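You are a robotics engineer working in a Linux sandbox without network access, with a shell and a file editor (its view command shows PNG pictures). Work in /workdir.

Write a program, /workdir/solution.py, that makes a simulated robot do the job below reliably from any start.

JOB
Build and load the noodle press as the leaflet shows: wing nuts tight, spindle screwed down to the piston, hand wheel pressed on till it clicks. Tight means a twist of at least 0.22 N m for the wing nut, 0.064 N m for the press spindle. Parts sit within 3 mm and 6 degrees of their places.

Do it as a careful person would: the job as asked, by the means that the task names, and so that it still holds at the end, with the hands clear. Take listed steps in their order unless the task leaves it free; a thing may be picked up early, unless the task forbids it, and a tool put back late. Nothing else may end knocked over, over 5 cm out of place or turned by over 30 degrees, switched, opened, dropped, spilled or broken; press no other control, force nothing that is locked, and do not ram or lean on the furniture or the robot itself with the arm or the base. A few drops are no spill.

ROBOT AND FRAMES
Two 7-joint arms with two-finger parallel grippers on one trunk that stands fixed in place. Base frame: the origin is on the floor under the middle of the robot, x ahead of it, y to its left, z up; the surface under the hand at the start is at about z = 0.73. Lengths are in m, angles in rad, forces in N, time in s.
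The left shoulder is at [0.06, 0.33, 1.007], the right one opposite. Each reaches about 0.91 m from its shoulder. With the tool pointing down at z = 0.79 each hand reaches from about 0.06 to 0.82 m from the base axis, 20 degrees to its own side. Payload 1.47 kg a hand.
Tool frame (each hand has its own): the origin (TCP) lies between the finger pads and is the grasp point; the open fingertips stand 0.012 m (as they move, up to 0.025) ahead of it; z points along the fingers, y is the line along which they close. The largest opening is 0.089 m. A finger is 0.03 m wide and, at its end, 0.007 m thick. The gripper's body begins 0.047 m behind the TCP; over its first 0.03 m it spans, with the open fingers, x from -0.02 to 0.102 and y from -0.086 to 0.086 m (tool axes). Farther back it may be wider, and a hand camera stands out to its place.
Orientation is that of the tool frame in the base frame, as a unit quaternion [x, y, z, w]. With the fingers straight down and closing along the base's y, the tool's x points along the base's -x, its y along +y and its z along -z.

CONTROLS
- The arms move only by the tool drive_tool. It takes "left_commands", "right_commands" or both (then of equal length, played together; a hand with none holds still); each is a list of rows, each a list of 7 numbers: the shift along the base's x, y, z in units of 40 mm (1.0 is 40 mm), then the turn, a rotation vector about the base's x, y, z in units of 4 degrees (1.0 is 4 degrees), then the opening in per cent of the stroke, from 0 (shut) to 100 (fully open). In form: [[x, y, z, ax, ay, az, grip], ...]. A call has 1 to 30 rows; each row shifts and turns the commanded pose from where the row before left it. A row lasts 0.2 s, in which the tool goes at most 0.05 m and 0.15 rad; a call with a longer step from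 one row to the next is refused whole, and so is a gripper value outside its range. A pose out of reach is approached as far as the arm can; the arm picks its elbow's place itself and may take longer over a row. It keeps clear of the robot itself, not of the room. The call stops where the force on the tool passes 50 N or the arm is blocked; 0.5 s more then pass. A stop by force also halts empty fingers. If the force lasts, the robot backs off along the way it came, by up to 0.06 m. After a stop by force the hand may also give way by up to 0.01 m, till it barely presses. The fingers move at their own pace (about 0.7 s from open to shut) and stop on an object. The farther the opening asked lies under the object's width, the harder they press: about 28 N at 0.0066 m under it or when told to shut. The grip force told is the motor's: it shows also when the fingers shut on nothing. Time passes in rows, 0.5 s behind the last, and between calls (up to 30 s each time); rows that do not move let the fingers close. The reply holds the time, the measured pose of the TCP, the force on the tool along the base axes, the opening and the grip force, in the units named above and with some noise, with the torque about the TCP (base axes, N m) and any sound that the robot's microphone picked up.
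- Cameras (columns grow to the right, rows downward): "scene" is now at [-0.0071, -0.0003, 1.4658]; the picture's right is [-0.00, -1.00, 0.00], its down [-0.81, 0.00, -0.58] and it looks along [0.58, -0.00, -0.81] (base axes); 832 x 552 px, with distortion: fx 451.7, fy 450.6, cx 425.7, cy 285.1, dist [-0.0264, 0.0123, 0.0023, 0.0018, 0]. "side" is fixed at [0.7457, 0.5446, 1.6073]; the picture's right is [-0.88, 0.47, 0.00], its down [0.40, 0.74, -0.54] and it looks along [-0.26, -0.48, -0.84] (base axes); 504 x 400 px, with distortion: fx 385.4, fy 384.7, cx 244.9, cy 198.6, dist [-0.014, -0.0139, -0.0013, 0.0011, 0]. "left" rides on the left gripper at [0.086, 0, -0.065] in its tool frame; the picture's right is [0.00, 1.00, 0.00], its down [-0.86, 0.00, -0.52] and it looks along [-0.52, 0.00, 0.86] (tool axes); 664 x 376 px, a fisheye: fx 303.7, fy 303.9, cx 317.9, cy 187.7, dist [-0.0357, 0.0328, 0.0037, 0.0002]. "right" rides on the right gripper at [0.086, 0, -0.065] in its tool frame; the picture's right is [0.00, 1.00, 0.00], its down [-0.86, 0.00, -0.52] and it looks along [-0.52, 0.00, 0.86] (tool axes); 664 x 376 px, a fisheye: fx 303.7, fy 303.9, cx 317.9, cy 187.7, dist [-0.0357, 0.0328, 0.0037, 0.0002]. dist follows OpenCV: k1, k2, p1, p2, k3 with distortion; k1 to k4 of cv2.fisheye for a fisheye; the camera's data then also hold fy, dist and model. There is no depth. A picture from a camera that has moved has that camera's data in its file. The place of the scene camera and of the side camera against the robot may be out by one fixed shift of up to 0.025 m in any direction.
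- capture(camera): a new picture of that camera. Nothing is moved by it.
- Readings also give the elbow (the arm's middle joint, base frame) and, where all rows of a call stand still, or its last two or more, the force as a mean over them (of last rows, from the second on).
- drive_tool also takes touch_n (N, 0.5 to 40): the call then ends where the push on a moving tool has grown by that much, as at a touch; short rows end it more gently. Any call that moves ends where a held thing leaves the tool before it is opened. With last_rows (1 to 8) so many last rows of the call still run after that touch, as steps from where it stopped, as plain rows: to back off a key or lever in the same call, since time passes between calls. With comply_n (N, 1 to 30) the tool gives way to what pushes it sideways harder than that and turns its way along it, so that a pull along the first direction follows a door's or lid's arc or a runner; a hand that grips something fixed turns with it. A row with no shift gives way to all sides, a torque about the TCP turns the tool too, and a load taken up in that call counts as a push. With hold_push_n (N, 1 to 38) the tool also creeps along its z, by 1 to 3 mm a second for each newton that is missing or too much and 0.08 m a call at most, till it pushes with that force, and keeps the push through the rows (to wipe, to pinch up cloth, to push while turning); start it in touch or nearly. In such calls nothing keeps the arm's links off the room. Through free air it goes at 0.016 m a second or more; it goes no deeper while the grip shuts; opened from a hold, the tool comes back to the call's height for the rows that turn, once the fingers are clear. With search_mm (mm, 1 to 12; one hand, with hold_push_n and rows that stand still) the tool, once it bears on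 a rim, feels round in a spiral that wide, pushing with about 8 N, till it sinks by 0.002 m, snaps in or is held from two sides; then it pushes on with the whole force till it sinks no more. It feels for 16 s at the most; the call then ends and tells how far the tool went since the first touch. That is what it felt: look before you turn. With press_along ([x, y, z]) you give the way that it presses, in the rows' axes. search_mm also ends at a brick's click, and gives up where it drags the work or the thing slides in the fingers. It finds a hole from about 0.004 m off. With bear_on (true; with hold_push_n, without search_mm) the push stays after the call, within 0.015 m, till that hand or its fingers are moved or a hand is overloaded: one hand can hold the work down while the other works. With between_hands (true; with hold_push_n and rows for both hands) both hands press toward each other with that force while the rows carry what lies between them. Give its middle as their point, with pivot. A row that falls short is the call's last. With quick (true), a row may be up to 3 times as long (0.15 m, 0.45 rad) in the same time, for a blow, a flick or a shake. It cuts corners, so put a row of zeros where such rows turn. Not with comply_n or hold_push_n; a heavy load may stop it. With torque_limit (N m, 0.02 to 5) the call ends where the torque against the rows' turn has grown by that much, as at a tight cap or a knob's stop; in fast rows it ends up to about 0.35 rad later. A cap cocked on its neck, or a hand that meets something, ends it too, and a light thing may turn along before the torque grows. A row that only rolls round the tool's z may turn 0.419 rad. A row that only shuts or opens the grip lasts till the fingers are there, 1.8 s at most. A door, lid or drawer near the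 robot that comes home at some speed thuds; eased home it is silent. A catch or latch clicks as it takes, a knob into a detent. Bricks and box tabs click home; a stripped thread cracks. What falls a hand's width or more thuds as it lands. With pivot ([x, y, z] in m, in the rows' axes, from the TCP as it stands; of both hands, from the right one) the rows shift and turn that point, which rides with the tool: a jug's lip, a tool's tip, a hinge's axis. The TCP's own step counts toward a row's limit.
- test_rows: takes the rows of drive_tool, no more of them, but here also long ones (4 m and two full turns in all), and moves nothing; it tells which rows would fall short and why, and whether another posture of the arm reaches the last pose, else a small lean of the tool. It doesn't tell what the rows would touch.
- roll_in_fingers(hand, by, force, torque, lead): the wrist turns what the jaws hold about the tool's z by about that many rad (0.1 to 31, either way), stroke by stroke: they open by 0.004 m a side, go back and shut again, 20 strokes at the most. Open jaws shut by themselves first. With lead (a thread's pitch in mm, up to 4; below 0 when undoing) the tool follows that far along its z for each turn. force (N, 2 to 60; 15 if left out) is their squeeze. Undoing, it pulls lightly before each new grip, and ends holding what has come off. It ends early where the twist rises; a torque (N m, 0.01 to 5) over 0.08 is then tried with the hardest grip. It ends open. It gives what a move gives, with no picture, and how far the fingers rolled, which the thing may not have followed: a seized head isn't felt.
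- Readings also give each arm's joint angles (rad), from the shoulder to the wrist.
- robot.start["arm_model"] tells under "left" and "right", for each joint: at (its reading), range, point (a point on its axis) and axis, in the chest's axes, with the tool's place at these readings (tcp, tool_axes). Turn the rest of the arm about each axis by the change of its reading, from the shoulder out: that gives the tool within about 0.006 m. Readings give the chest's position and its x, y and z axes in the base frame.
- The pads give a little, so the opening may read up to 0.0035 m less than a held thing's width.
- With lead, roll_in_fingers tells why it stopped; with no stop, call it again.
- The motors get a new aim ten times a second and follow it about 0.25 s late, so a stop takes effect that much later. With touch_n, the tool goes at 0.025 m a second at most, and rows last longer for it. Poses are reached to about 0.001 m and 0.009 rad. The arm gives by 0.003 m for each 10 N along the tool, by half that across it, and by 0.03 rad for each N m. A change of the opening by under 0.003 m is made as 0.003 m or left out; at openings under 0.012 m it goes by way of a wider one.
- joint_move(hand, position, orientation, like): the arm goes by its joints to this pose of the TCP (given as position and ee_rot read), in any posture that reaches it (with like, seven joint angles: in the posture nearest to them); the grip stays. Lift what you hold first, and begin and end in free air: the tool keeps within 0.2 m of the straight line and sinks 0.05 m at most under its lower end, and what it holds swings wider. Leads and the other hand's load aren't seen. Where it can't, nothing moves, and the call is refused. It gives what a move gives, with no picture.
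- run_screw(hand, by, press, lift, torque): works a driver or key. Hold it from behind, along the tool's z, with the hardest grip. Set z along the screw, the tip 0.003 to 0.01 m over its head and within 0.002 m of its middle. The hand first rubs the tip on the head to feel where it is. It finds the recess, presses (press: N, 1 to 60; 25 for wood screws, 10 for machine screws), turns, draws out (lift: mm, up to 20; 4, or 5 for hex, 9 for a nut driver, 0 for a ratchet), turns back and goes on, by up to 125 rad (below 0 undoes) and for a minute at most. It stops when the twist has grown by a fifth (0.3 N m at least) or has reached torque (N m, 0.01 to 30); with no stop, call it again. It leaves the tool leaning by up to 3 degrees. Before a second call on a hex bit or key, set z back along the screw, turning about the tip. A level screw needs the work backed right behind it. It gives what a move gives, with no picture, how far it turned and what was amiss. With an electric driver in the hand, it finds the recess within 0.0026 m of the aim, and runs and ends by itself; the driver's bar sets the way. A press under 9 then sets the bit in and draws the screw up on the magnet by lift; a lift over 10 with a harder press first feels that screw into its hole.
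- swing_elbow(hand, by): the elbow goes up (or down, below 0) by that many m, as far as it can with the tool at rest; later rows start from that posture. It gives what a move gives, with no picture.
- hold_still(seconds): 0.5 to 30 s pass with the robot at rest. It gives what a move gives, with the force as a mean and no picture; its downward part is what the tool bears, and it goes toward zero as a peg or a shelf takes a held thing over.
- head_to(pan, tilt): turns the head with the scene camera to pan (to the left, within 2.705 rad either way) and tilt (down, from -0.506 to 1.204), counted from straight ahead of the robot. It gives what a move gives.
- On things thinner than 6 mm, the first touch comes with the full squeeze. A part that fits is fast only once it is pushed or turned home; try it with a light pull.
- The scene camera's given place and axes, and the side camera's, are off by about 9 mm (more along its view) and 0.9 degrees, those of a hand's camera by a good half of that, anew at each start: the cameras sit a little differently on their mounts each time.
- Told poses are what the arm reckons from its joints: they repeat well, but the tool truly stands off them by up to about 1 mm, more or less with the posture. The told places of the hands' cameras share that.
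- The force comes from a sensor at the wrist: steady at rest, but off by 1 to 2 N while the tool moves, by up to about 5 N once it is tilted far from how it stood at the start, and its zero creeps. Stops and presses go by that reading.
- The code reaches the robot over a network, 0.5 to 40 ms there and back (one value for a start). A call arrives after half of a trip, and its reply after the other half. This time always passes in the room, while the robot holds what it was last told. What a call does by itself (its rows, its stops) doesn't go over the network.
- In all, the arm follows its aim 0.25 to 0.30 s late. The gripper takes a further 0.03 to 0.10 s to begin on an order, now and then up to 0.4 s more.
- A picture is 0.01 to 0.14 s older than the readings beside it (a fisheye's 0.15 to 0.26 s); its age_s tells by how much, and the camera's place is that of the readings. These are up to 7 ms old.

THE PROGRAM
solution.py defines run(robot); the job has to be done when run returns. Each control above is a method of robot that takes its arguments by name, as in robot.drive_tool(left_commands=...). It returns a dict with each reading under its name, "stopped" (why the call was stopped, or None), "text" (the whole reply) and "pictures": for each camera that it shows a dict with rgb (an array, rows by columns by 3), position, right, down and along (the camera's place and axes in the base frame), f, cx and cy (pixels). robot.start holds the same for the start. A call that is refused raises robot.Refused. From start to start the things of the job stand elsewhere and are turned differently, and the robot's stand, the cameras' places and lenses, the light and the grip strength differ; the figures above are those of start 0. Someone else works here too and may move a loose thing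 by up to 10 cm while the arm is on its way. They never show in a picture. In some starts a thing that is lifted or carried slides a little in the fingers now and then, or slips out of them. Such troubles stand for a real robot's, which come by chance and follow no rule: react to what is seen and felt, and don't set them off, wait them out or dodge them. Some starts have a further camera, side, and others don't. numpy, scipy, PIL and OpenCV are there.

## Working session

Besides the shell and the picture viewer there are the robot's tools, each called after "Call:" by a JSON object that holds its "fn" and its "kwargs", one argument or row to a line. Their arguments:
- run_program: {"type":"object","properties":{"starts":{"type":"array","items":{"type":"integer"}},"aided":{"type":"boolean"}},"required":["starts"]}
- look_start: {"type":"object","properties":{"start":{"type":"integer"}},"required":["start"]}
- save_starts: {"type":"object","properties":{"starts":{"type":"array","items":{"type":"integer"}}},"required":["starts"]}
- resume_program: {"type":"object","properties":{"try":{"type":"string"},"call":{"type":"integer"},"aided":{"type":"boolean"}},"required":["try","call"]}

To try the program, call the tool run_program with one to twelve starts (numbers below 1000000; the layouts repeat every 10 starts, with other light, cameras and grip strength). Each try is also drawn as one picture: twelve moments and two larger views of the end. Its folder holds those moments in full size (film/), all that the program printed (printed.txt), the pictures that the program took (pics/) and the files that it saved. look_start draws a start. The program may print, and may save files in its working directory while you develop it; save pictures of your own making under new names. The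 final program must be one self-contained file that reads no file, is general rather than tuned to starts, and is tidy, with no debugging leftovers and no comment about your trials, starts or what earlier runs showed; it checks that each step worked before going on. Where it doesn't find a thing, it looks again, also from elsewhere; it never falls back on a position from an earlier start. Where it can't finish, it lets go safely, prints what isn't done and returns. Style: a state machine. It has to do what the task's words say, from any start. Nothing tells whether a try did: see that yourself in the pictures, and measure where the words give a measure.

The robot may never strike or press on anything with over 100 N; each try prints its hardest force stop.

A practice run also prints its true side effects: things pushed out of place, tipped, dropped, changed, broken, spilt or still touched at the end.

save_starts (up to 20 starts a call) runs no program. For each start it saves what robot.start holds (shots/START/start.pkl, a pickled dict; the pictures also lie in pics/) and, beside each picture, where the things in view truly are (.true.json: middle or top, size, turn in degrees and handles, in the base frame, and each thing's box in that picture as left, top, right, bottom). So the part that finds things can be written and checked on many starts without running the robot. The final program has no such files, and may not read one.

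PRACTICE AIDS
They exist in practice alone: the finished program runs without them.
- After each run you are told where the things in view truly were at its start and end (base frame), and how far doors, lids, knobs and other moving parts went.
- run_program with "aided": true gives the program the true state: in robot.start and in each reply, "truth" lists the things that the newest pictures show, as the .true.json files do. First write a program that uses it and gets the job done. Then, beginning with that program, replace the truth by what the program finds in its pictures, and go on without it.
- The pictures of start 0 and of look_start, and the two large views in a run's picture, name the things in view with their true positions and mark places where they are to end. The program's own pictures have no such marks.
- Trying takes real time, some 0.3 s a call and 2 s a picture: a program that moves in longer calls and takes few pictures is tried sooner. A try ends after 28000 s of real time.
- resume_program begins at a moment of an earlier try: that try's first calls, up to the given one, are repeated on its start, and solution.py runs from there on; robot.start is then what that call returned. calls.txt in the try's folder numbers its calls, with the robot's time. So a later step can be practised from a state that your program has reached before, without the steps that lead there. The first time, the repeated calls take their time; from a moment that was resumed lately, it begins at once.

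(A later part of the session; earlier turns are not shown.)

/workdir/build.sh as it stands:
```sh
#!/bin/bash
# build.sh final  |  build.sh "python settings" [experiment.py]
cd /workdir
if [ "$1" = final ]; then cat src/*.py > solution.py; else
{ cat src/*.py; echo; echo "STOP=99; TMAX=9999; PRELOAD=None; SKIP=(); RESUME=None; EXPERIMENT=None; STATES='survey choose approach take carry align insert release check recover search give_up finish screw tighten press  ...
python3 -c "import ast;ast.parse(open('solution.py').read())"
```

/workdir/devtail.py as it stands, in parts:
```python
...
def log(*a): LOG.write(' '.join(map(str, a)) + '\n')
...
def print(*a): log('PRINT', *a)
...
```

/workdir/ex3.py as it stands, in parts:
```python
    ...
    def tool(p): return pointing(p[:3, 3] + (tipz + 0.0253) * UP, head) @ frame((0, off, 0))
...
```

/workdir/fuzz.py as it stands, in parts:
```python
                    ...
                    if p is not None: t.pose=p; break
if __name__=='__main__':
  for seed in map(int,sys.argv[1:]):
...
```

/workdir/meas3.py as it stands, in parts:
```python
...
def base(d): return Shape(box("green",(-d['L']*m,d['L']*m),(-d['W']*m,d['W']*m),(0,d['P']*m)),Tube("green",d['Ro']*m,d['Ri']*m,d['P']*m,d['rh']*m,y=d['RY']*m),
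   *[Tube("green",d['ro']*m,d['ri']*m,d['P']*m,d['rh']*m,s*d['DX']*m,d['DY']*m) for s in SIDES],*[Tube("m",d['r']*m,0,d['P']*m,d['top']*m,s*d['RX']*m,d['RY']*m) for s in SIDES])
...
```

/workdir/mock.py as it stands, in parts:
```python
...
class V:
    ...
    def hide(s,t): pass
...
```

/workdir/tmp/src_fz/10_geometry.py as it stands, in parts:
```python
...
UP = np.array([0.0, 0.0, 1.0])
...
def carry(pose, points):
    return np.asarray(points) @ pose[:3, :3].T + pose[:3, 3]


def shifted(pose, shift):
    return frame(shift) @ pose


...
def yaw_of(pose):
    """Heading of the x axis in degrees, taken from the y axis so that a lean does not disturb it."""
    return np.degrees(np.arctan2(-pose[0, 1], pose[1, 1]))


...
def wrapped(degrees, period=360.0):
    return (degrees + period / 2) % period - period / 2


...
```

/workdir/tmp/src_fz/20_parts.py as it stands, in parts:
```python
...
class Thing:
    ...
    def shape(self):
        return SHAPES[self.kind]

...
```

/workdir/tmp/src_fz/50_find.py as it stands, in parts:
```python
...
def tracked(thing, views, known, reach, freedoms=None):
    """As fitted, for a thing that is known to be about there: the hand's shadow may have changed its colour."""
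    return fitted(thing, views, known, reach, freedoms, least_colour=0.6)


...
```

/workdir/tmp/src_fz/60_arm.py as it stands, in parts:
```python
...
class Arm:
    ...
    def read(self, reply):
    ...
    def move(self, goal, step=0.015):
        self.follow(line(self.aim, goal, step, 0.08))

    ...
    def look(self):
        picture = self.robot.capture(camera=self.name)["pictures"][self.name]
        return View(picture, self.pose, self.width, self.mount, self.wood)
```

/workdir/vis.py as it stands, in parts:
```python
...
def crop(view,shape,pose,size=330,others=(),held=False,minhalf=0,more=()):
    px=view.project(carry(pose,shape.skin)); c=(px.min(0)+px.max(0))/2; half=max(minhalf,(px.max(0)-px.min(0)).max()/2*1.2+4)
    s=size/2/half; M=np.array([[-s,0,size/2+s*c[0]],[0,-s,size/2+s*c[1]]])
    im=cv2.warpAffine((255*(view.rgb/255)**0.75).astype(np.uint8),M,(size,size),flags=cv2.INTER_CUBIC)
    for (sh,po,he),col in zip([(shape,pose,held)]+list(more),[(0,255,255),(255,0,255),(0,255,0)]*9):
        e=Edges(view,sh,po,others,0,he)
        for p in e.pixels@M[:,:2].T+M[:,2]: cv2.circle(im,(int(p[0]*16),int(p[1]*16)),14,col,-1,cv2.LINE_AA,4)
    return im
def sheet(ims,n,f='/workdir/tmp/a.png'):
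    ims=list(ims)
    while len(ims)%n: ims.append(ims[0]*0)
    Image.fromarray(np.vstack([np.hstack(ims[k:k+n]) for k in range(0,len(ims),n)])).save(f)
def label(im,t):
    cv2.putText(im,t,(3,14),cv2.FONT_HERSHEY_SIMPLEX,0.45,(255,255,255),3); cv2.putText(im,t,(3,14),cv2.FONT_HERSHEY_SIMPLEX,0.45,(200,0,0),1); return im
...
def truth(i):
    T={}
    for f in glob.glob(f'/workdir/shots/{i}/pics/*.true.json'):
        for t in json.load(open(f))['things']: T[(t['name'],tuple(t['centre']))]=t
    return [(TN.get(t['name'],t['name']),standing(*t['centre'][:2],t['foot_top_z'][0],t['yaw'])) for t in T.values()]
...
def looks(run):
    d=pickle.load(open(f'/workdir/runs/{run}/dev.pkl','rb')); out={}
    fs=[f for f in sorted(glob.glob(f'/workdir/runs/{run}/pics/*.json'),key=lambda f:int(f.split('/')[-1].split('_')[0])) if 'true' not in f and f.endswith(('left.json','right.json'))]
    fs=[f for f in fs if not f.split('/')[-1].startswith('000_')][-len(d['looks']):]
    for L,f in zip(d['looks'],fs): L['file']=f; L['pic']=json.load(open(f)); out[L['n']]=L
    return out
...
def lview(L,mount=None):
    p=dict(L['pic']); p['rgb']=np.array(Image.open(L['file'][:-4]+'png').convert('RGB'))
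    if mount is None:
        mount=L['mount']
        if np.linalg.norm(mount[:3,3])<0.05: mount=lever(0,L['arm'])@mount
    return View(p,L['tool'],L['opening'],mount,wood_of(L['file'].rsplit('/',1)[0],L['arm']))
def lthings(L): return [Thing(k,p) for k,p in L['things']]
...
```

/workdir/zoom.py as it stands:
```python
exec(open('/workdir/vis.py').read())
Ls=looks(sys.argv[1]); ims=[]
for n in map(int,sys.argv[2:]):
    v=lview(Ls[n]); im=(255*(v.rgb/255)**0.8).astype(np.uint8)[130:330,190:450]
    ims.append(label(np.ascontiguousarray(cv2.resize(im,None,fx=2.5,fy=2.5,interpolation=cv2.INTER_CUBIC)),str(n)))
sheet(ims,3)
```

View /workdir/tmp/a.png

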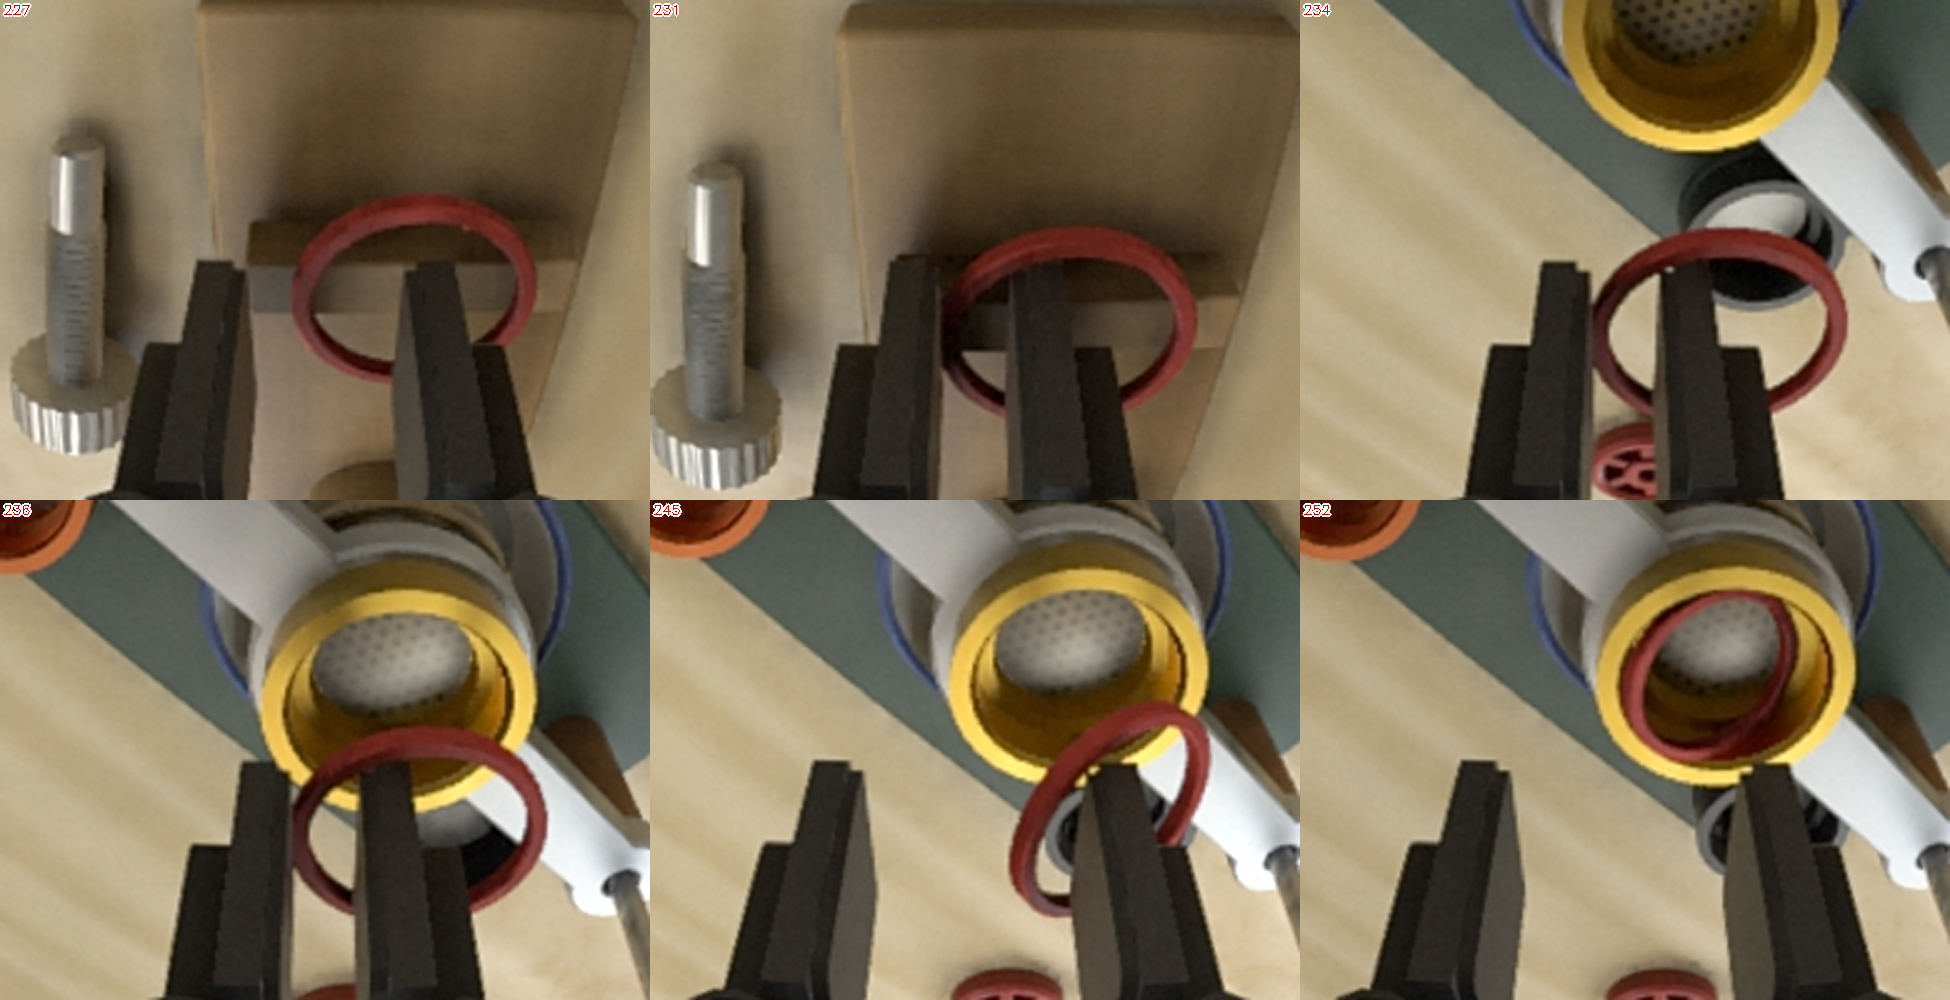

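```bash
cd /workdir; python3 - <<'E'
import glob,re,numpy as np
D=[];wipes=[]
for f in sorted(glob.glob('runs/0*_start*/log.txt')):
    if int(f[5:8])<19: continue
    st='';L=open(f,errors='ignore').read().split('\n')
    for i,l in enumerate(L):
        if l and l[0].isalpha() and not l.startswith('PRINT'): st=l
        m=re.match(r'\s+fit base ([\d.]+) d \[(.*?)\] rot \[(.*?)\]',l)
        if m and st.startswith('align'):
            d=np.array(m[2].split(),float); r=np.array(m[3].split(),float)
            D.append((np.linalg.norm(d),f,st,m[1],d[:2],r[2]))
        if l.startswith('wipe'):
            n=0
            for k in L[i+1:]:
                if k and k[0].isalpha(): break
                n+='capture' in k
            wipes.append((n,f))
print(len(D),np.percentile([d[0] for d in D],[50,90,99]))
for d in D:
    if d[0]>1.7: print(*d[1:])
print(len(wipes),[w for w in wipes if w[0]>1])
E
```

```text
759 [0.59539903 1.49475314 2.75749878]
runs/019_start22/log.txt align [0] bowl #60 0.64 [-0.55 -2.27] -0.21
runs/019_start22/log.txt align [3] sieve #122 0.57 [1.16 1.54] 0.06
runs/019_start22/log.txt align [6] yoke #190 0.76 [-0.71 -2.16] -0.15
runs/019_start22/log.txt align [9] barrel #258 0.61 [1.56 1.48] -0.12
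runs/019_start25/log.txt align [0] bowl #60 0.59 [ 1.49 -1.14] -0.04
runs/019_start25/log.txt align [9] barrel #288 0.59 [-1.46  1.53] 0.17
runs/019_start27/log.txt align [0] bowl #66 0.52 [-0.05  1.87] -0.09
runs/019_start27/log.txt align [1] copper die #86 0.49 [-0.18 -2.16] -0.06
runs/019_start27/log.txt align [17] spindle #630 0.54 [-0.54 -1.88] -0.43
runs/021_start32/log.txt align [0] bowl #60 0.59 [-0.05 -2.33] -0.34
runs/021_start33/log.txt align [0] bowl #61 0.58 [ 1.79 -0.36] -0.2
runs/021_start33/log.txt align [1] copper die #81 0.63 [-1.63  0.53] 0.46
runs/021_start33/log.txt align [8] seal #251 0.65 [1.65 0.66] 0.2
runs/021_start35/log.txt align [4] short pillar #150 0.70 [ 1.69 -0.44] 0.22
runs/021_start35/log.txt align [7] brass die #246 0.67 [-0.6   1.62] 0.11
runs/021_start37/log.txt align [0] bowl #85 0.54 [ 0.18 -2.97] -0.2
runs/021_start37/log.txt align [1] copper die #105 0.55 [0.07 2.24] -0.01
runs/021_start37/log.txt align [15] wing nut #430 0.57 [ 0.41 -1.65] 0.35
runs/021_start37/log.txt align [16] wing nut #539 0.67 [-0.89  2.37] -0.1
runs/021_start38/log.txt align [15] wing nut #393 0.66 [-0.39 -1.81] -0.03
runs/024_start41/log.txt align [17] spindle #709 0.54 [ 3.26 -1.6 ] 1.75
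runs/024_start41/log.txt align [18] wheel #781 0.57 [-3.59  1.62] -1.46
runs/024_start42/log.txt align [0] bowl #61 0.51 [-0.16 -2.97] -0.41
runs/024_start46/log.txt align [15] wing nut #409 0.57 [-2.04 -1.36] -0.01
runs/024_start46/log.txt align [16] wing nut #492 0.64 [2.18 0.2 ] -0.2
runs/024_start47/log.txt align [0] bowl #84 0.64 [ 0.13 -2.35] -0.15
runs/024_start49/log.txt align [1] copper die #81 0.61 [-1.29 -1.61] -0.01
runs/024_start49/log.txt align [2] black die #104 0.69 [ 1.74 -0.21] 0.07
runs/024_start49/log.txt align [3] sieve #128 0.65 [-1.88  0.37] -0.12
runs/024_start49/log.txt align [12] long pillar #397 0.39 [ 0.86 -2.73] 0.05
runs/026_start54/log.txt align [0] bowl #65 0.55 [ 2.54 -0.86] -0.06
runs/026_start54/log.txt align [1] copper die #84 0.59 [-3.56  0.87] -0.07
runs/026_start56/log.txt align [0] bowl #62 0.37 [0.77 1.63] -0.27
runs/026_start56/log.txt align [0] bowl #62 0.37 [0.77 1.64] -0.27
runs/029_start61/log.txt align [1] copper die #85 0.57 [-0.63 -1.81] 0.27
runs/029_start62/log.txt align [0] bowl #61 0.60 [ 0.05 -2.2 ] -0.17
runs/029_start65/log.txt align [17] spindle #921 0.24 [ 0.57 -1.65] 0.07
runs/029_start65/log.txt align [17] spindle #921 0.24 [ 0.57 -1.64] 0.07
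runs/029_start66/log.txt align [0] bowl #83 0.58 [-0.1  -2.12] -0.16
runs/029_start66/log.txt align [1] copper die #102 0.58 [0.05 1.79] 0.1
runs/029_start68/log.txt align [0] bowl #63 0.49 [-1.99 -0.58] 0.71
runs/029_start68/log.txt align [1] copper die #83 0.66 [2.09 0.58] -0.6
runs/029_start68/log.txt align [14] bridge #514 0.82 [ 0.07 -1.7 ] -0.31
runs/029_start69/log.txt align [18] wheel #665 0.65 [-2.05 -0.52] 0.18
runs/032_start70/log.txt align [6] yoke #280 0.66 [3.26 0.26] -0.07
runs/032_start72/log.txt align [0] bowl #61 0.59 [ 1.2  -1.85] -0.07
runs/032_start72/log.txt align [1] copper die #81 0.51 [-0.95  2.11] 0.45
runs/032_start72/log.txt align [3] sieve #124 0.59 [-1.73 -2.57] 0.23
runs/032_start72/log.txt align [6] yoke #191 0.73 [-0.56  1.74] 0.22
39 [(2, 'runs/021_start32/log.txt'), (3, 'runs/029_start66/log.txt'), (2, 'runs/032_start72/log.txt')]
```

```bash
cd /workdir; cat > bfit.py <<'E'
# bfit.py RUN:n ... : overlay of base fits for the align that ends at look n
exec(open('/workdir/vis.py').read())
def case(run,n,Ls=None):
    Ls=Ls or looks(run); ks=[k for k in Ls if k<=n][-2:]
    ks=[k for k in ks if Ls[k]['state']=='carry']
    L=Ls[n]; T=lthings(L); vs=[lview(Ls[k]) for k in ks]
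    for v in vs: v.hide(Thing(L['kind'],v.tool@L['held']))
    mids=[np.linalg.norm(t.middle-carry(L['tool']@L['held'],t.shape.middle)) if t.kind==L['kind'] else 9 for t in T]
    return L,T,vs
def true_base(run):
    k=int(run.split('start')[1])%10
    return next(p for kind,p in truth(k) if kind=='base')
if __name__=='__main__':
    ims=[]
    for a in sys.argv[1:]:
        run,n=a.split(':'); L,T,vs=case(run,int(n)); base=next(t for t in T if t.kind=='base')
        tb=true_base(run); s=tracked(base,vs,T,0.002); s2=tracked(base,vs,T,0.0015); s3=tracked(replace(base,pose=tb),vs,T,0.0015)
        for nm,x in (('prior',base),('fit',s),('local',s2),('fromtruth',s3)): print(a,nm,((x.pose-tb)[:2,3]*1e3).round(1),round(wrapped(yaw_of(x.pose)-yaw_of(tb)),2),round(x.score,3))
        for v in vs:
            oth=[(o.shape,o.pose) for o in T if o is not base and o.kind!='leaflet']
            ims.append(crop(v,base.shape,tb,900,oth,more=[(base.shape,s.pose,False)]))
    sheet(ims,2)
E
python3 bfit.py 032_start70:280 032_start72:124
```

```text
032_start70:280 prior [0.7 0.2] -0.31 0.0
032_start70:280 fit [3.9 0.4] -0.37 0.656
032_start70:280 local [3.9 0.4] -0.37 0.656
032_start70:280 fromtruth [0.1 0.4] -0.48 0.658
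032_start72:124 prior [0.2 1.9] -0.27 0.0
032_start72:124 fit [-1.5 -0.7] -0.04 0.59
032_start72:124 local [-1.5 -0.7] -0.04 0.59
032_start72:124 fromtruth [-1.4 -0.4] 0.01 0.59
```

View /workdir/tmp/a.png

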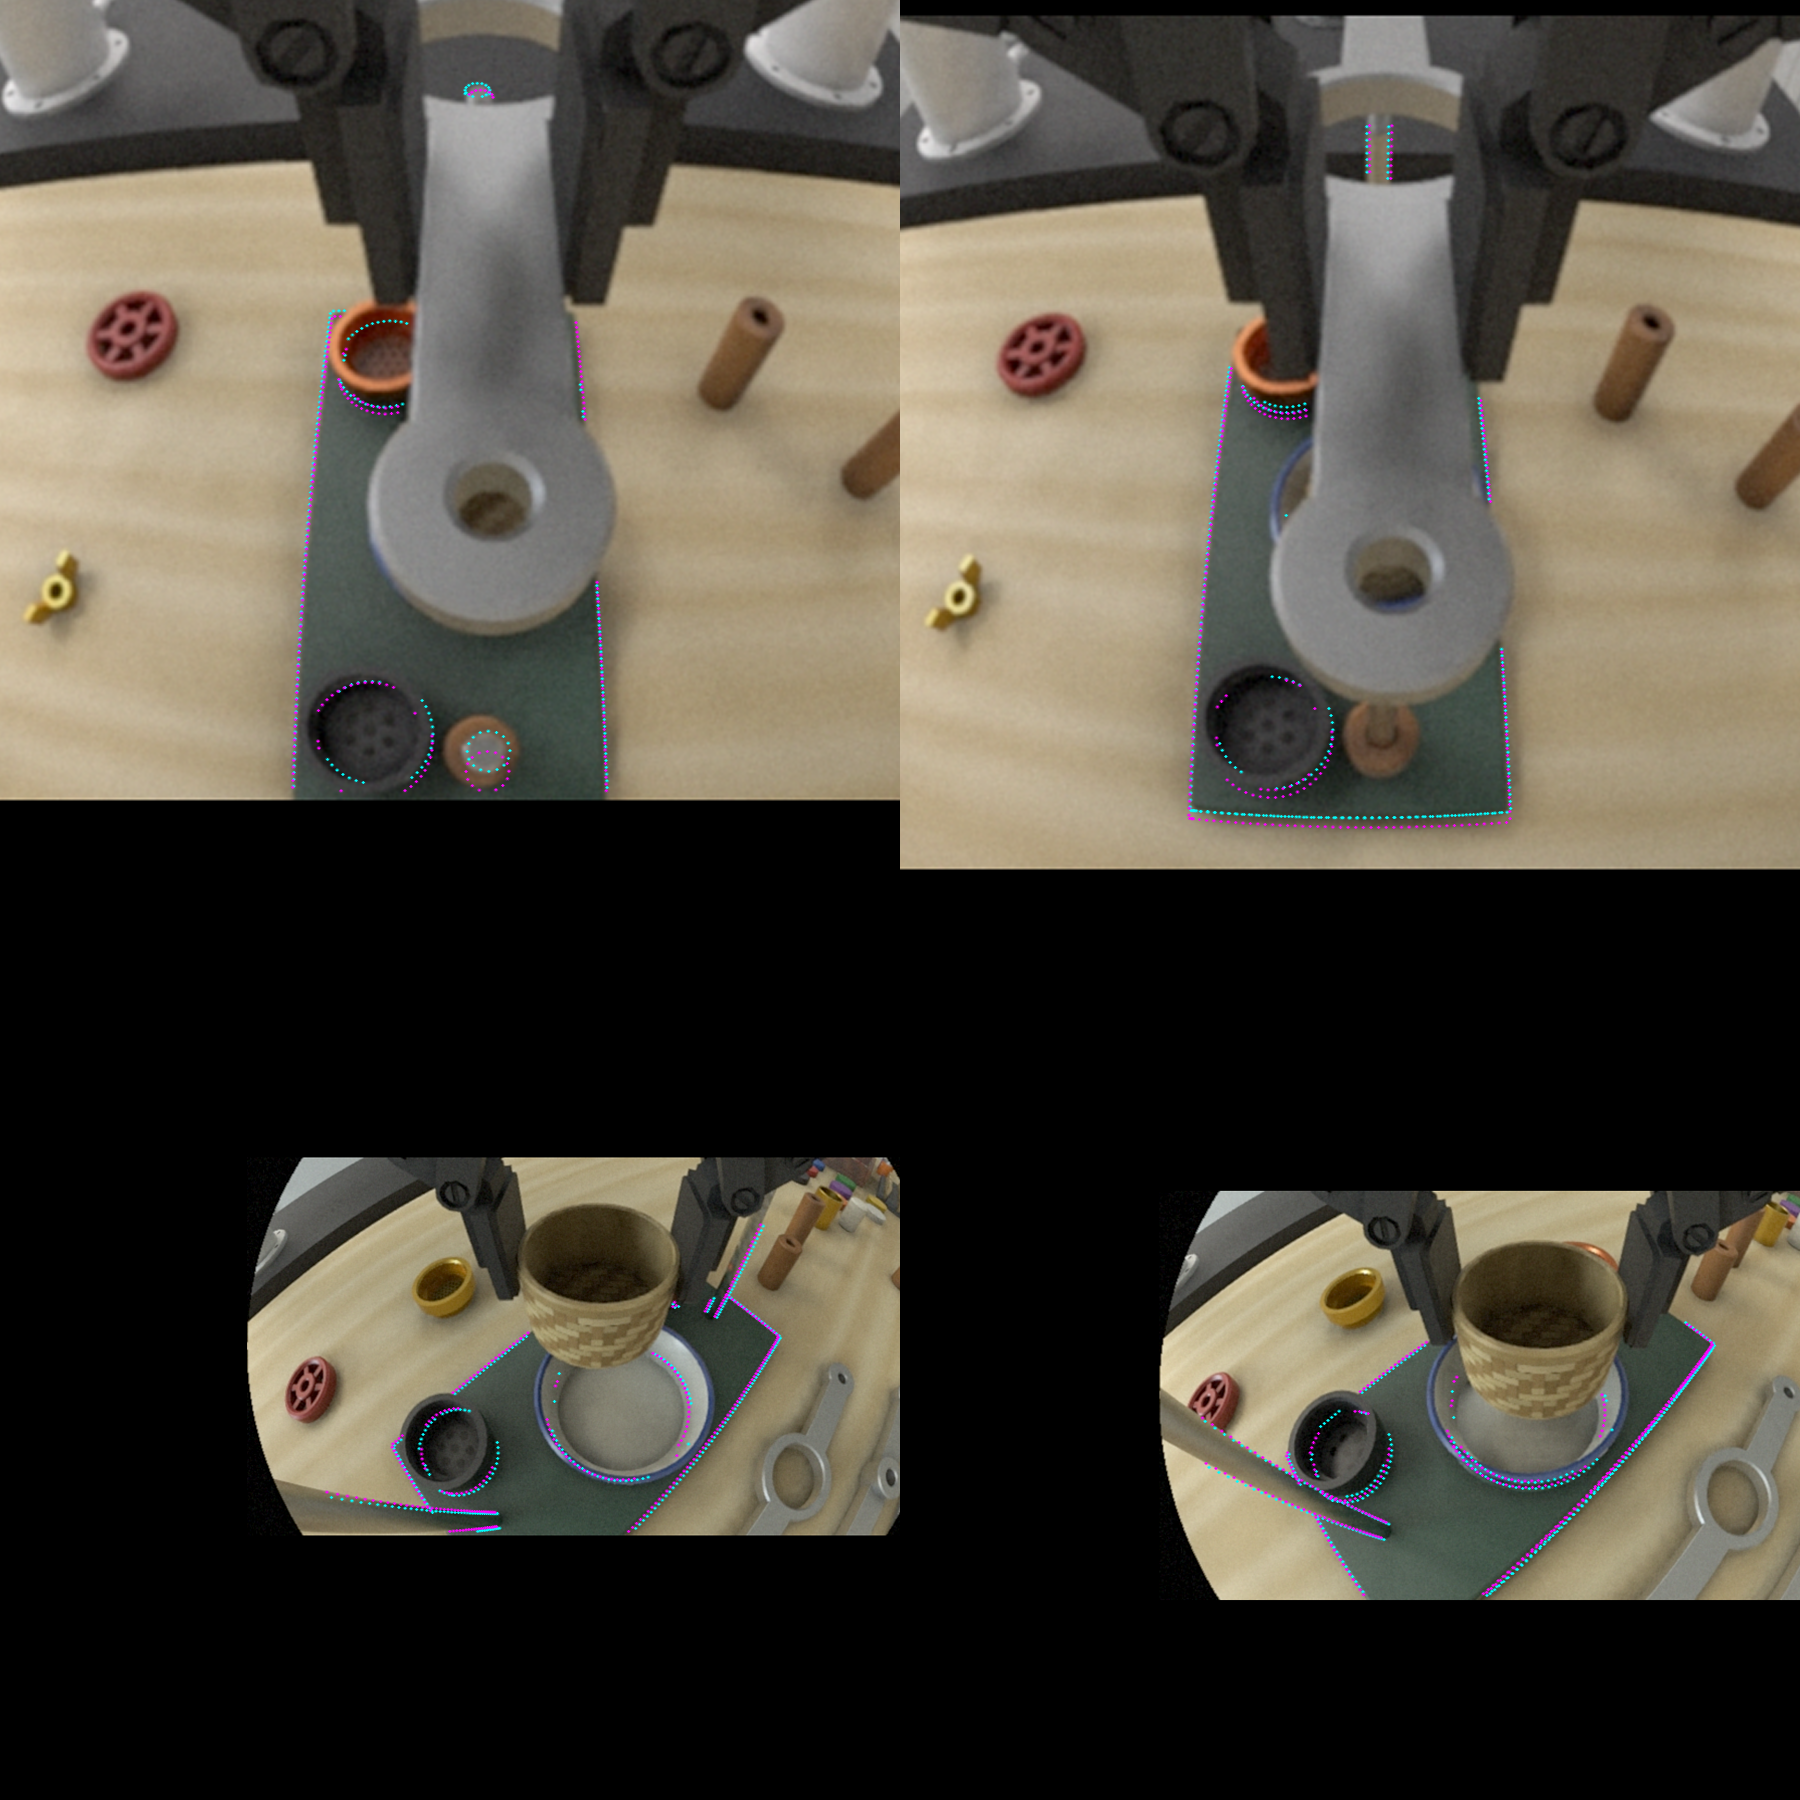

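```bash
cd /workdir; tail -3 runs/032_start72/calls.txt; ./build.sh "STOP=10; RESUME=['032_start72']"
```

```text
251 502.7 s drive_tool
252 502.7 s capture
253 507.4 s drive_tool
```

Call:
{"fn": "resume_program", "kwargs": {
  "try": "032_start72",
  "call": 252
}}

```text
start 72: the program ran to its end; ended at 553 s after 27 calls; force stops 0; side effects: none; picture: runs/033_start72/film.png
truly, at the start (base frame, m): noodle press base middle [0.56, -0.063, 0.818], turned -88.0 degrees; noodle bowl middle [0.33, 0.102, 0.744], turned -74.0 degrees; bamboo sieve middle [0.44, 0.366, 0.749], turned -87.0 degrees; short pillar middle [0.584, 0.129, 0.755], turned -59.0 degrees; long pillar middle [0.578, 0.208, 0.765], turned -27.0 degrees; short pillar middle [0.866, 0.302, 0.755], turned 169.0 degrees; long pillar middle [0.489, 0.255, 0.765], turned -165.0 degrees; ring yoke middle [0.689, -0.014, 0.736], turned -88.0 degrees; press bridge middle [0.761, 0.036, 0.74], turned -93.0 degrees; brass die middle [0.413, -0.098, 0.742], turned -148.0 degrees; copper die middle [0.485, -0.362, 0.742], turned -24.0 degrees; black die middle [0.564, -0.278, 0.742], turned 16.0 degrees; red seal middle [0.721, -0.245, 0.756], turned -90.0 degrees; brass barrel middle [0.585, 0.325, 0.755], turned -7.0 degrees; rice dough middle [0.627, 0.385, 0.754], turned 40.0 degrees; wooden piston middle [0.737, 0.341, 0.742], turned -125.0 degrees
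truly, at the end (base frame, m): noodle press base middle [0.56, -0.063, 0.818], turned -88.0 degrees; noodle bowl middle [0.573, -0.064, 0.758], turned -178.0 degrees; bamboo sieve middle [0.573, -0.063, 0.767], turned -131.0 degrees; short pillar middle [0.57, 0.033, 0.769], turned 55.0 degrees; long pillar middle [0.578, 0.208, 0.765], turned -27.0 degrees; short pillar middle [0.576, -0.158, 0.769], turned 162.0 degrees; long pillar middle [0.489, 0.255, 0.765], turned -165.0 degrees; ring yoke middle [0.573, -0.063, 0.8], turned 92.0 degrees; press bridge middle [0.761, 0.036, 0.74], turned -93.0 degrees; brass die middle [0.573, -0.063, 0.806], turned -143.0 degrees; copper die middle [0.525, 0.024, 0.756], turned 38.0 degrees; black die middle [0.531, -0.152, 0.756], turned 47.0 degrees; red seal middle [0.572, -0.063, 0.808], turned -118.0 degrees; brass barrel middle [0.573, -0.063, 0.835], turned -65.0 degrees; rice dough middle [0.627, 0.385, 0.754], turned 40.0 degrees; wooden piston middle [0.737, 0.341, 0.742], turned -125.0 degrees
done 10 t 553.2 cpu 2 MB 143
```

```bash
cd /workdir; cat > x_seal.py <<'E'
def EXPERIMENT(job, state):
    while state.__name__ != 'insert':
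        state = state()
    plan, arm = job.plan, job.plan.arm
    seated = plan.leave.part @ np.linalg.inv(job.held)
    for h in (0.016, 0.0135, 0.011, 0.009, 0.006, 0.003, 0.0):
        arm.move(shifted(seated, h * UP), 0.002)
        job.now = f'h{h}'
        arm.look()
    arm.move(shifted(seated, 0.03 * UP), 0.003)
    arm.look()
E
./build.sh "STOP=10; RESUME=['032_start72']" x_seal.py
```

```text
(no output)
```

Call:
{"fn": "resume_program", "kwargs": {
  "try": "032_start72",
  "call": 220,
  "aided": true
}}

```text
start 72: the program ran to its end; ended at 491 s after 34 calls; force stops 0; side effects: np seal is still touched; picture: runs/034_start72/film.png
truly, at the start (base frame, m): noodle press base middle [0.56, -0.063, 0.818], turned -88.0 degrees; noodle bowl middle [0.33, 0.102, 0.744], turned -74.0 degrees; bamboo sieve middle [0.44, 0.366, 0.749], turned -87.0 degrees; short pillar middle [0.584, 0.129, 0.755], turned -59.0 degrees; long pillar middle [0.578, 0.208, 0.765], turned -27.0 degrees; short pillar middle [0.866, 0.302, 0.755], turned 169.0 degrees; long pillar middle [0.489, 0.255, 0.765], turned -165.0 degrees; ring yoke middle [0.689, -0.014, 0.736], turned -88.0 degrees; press bridge middle [0.761, 0.036, 0.74], turned -93.0 degrees; brass die middle [0.413, -0.098, 0.742], turned -148.0 degrees; copper die middle [0.485, -0.362, 0.742], turned -24.0 degrees; black die middle [0.564, -0.278, 0.742], turned 16.0 degrees; red seal middle [0.721, -0.245, 0.756], turned -90.0 degrees; brass barrel middle [0.585, 0.325, 0.755], turned -7.0 degrees; rice dough middle [0.627, 0.385, 0.754], turned 40.0 degrees; wooden piston middle [0.737, 0.341, 0.742], turned -125.0 degrees
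truly, at the end (base frame, m): noodle press base middle [0.56, -0.063, 0.818], turned -88.0 degrees; noodle bowl middle [0.573, -0.064, 0.758], turned -178.0 degrees; bamboo sieve middle [0.573, -0.063, 0.767], turned -131.0 degrees; short pillar middle [0.569, 0.033, 0.769], turned 55.0 degrees; long pillar middle [0.578, 0.208, 0.765], turned -27.0 degrees; short pillar middle [0.576, -0.158, 0.769], turned 162.0 degrees; long pillar middle [0.489, 0.255, 0.765], turned -165.0 degrees; ring yoke middle [0.572, -0.063, 0.8], turned 92.0 degrees; press bridge middle [0.761, 0.036, 0.74], turned -93.0 degrees; brass die middle [0.572, -0.063, 0.806], turned -145.0 degrees; copper die middle [0.525, 0.024, 0.756], turned 38.0 degrees; black die middle [0.531, -0.152, 0.756], turned 47.0 degrees; red seal middle [0.573, -0.063, 0.837], turned -120.0 degrees; brass barrel middle [0.585, 0.325, 0.755], turned -7.0 degrees; rice dough middle [0.627, 0.385, 0.754], turned 40.0 degrees; wooden piston middle [0.737, 0.341, 0.742], turned -125.0 degrees
done 8 t 490.6 cpu 2 MB 153
```

```bash
cd /workdir; awk '/^carry/{p=1} p' runs/034_start72/log.txt | cut -c1-170; python3 zoom.py 034_start72 236 240 242 244 246 248 250 252 254
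```

```text
carry [8] seal #231
  #232 t467  r n8  [0.7063, -0.2433, 0.8137] F [0.12, 0.33, 0.19] T [-0.06, 0.03, -0.01] w 0.0112 28.4 q [-15  50  34 -30 -67] 
  #233 t472  r n18  [0.5418, -0.0736, 0.8879] F [0.4, 0.25, 0.05] T [-0.03, 0.01, -0.02] w 0.0105 28.1 q [ -6  23  38 -17  -8] 
  #234 capture
    truth-belief [ 0.  -0.9  0.2]
  #235 t473  r n4  [0.5617, -0.0521, 0.873] F [0.6, 0.42, 0.13] T [-0.04, 0.04, -0.02] w 0.0105 27.9 q [ -1  30  36 -20  -6] 
  #236 capture
    truth-belief [ 1.1 -1.5  0.1]
align [8] seal #236
    inhand seal 0.0015 0.63 d [ 0.1   0.22 -0.27] rot [ 0.    0.92 -0.  ]
    inhand seal 0.008 0.63 d [ 0.1   0.22 -0.27] rot [-0.    0.92  0.  ]
    fit base 0.58 d [ 0.3  -0.63  0.  ] rot [ 0.    0.   -0.18] at [0.5592, -0.0624, 0.73]
    fit brass die 0.61 d [-0.72  0.45  0.  ] rot [0. 0. 0.] at [0.5719, -0.0611, 0.794]
loosen [8] seal #236
  #237 t475  r n5  [0.5618, -0.052, 0.8457] F [0.28, 0.26, 0.17] T [-0.02, 0.03, -0.02] w 0.0105 28.1 q [  0  32  35 -22  -4] 
  #238 t476  r n3  [0.5618, -0.052, 0.8457] F [0.22, 0.19, 0.28] T [-0.04, 0.04, 0.0] w 0.0215 0.0 q [  0  32  35 -22  -4] 
  #239 t478  r n6  [0.5584, -0.0482, 0.847] F [0.22, 0.18, 0.26] T [-0.04, 0.01, -0.02] w 0.0215 0.1 q [  0  32  35 -22  -4] 
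  #240 capture
    truth-belief [ 0.5 -1.4  0.1]
  #241 t479  r n5  [0.5581, -0.0482, 0.8449] F [0.26, 0.21, 0.28] T [-0.04, 0.04, -0.02] w 0.0215 0.1 q [  0  32  35 -22  -4] 
  #242 capture
    truth-belief [ 0.8 -1.4  0.2]
  #243 t481  r n5  [0.5584, -0.048, 0.8421] F [0.29, 0.33, 0.3] T [-0.06, 0.03, -0.02] w 0.0215 0.0 q [  0  32  34 -22  -3] 
  #244 capture
    truth-belief [ 0.6 -1.5 -0. ]
  #245 t483  r n5  [0.5574, -0.0481, 0.8405] F [0.27, 0.31, 0.3] T [-0.04, 0.03, -0.02] w 0.0215 0.0 q [  0  32  34 -22  -3] 
  #246 capture
    truth-belief [ 1.5 -1.5 -0.4]
  #247 t484  r n5  [0.5577, -0.0479, 0.8373] F [0.21, 0.23, 0.26] T [-0.03, 0.01, -0.01] w 0.0215 0.2 q [  0  32  34 -22  -3] 
  #248 capture
    truth-belief [ 1.2 -1.7 -0.2]
  #249 t486  r n5  [0.5579, -0.0478, 0.8345] F [0.24, 0.38, 0.24] T [-0.06, 0.04, -0.01] w 0.0215 0.1 q [  1  33  34 -23  -3] 
  #250 capture
    truth-belief [ 1.  -1.8 -0.4]
  #251 t487  r n5  [0.558, -0.0477, 0.8313] F [0.19, 0.5, 1.74] T [-0.03, 0.02, -0.02] w 0.0215 0.2 q [  1  33  34 -23  -3] 
  #252 capture
    truth-belief [ 0.9 -2.  -0.2]
  #253 t491  r n13  [0.5579, -0.0482, 0.8607] F [0.21, 0.32, 0.04] T [-0.04, 0.04, -0.03] w 0.0215 0.1 q [  0  30  35 -21  -4] 
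  #254 capture
    truth-belief [ 1.  -1.3 -0.6]Traceback (most recent call last):
  File "/workdir/zoom.py", line 4, in <module>
    v=lview(Ls[n]); im=(255*(v.rgb/255)**0.8).astype(np.uint8)[130:330,190:450]
  File "<string>", line 51, in lview
  File "<string>", line 41, in wood_of
FileNotFoundError: [Errno 2] No such file or directory: '/workdir/runs/034_start72/pics/000_right.json'
```

View /workdir/tmp/a.png

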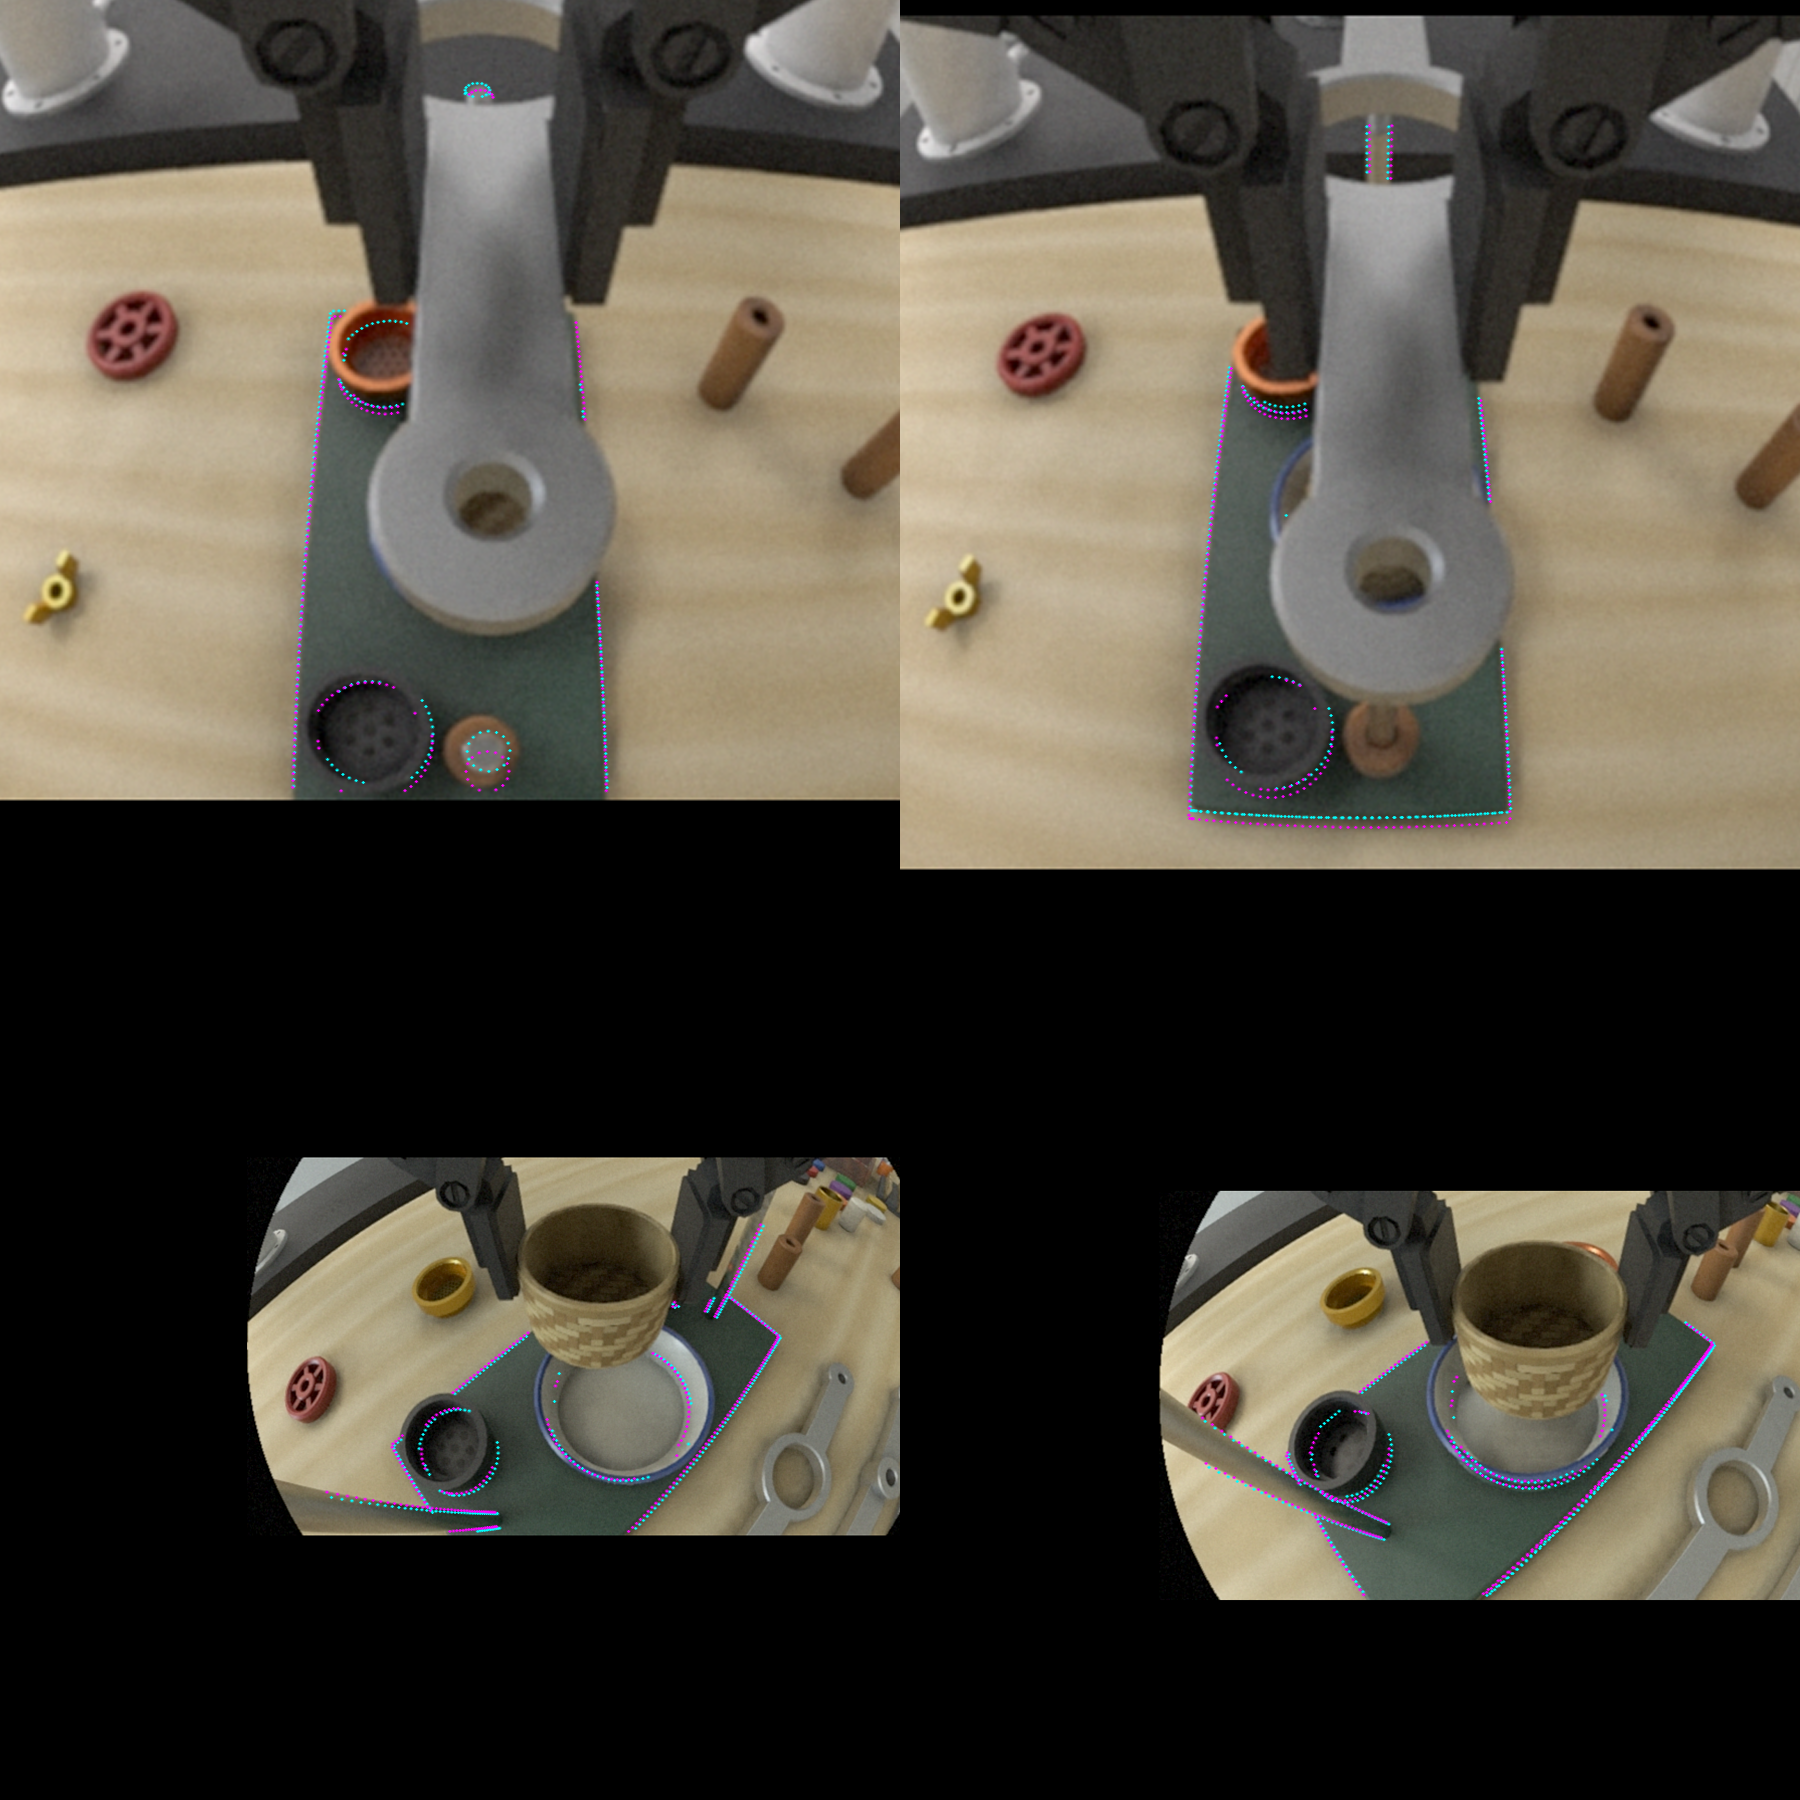

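```bash
cd /workdir; cat > zoom.py <<'E'
exec(open('/workdir/vis.py').read())
Ls=looks(sys.argv[1]); ims=[]
for n in (map(int,sys.argv[2:]) if sys.argv[2:] else Ls):
    im=(255*(np.array(Image.open(Ls[n]['file'][:-4]+'png').convert('RGB'))/255)**0.8).astype(np.uint8)[185:325,245:425]
    ims.append(label(np.ascontiguousarray(cv2.resize(im,None,fx=2.5,fy=2.5,interpolation=cv2.INTER_CUBIC)),f"{n} {Ls[n]['state']}"))
sheet(ims,4)
E
python3 zoom.py 034_start72 240 242 244 246 248 250 252 254
```

```text
(no output)
```

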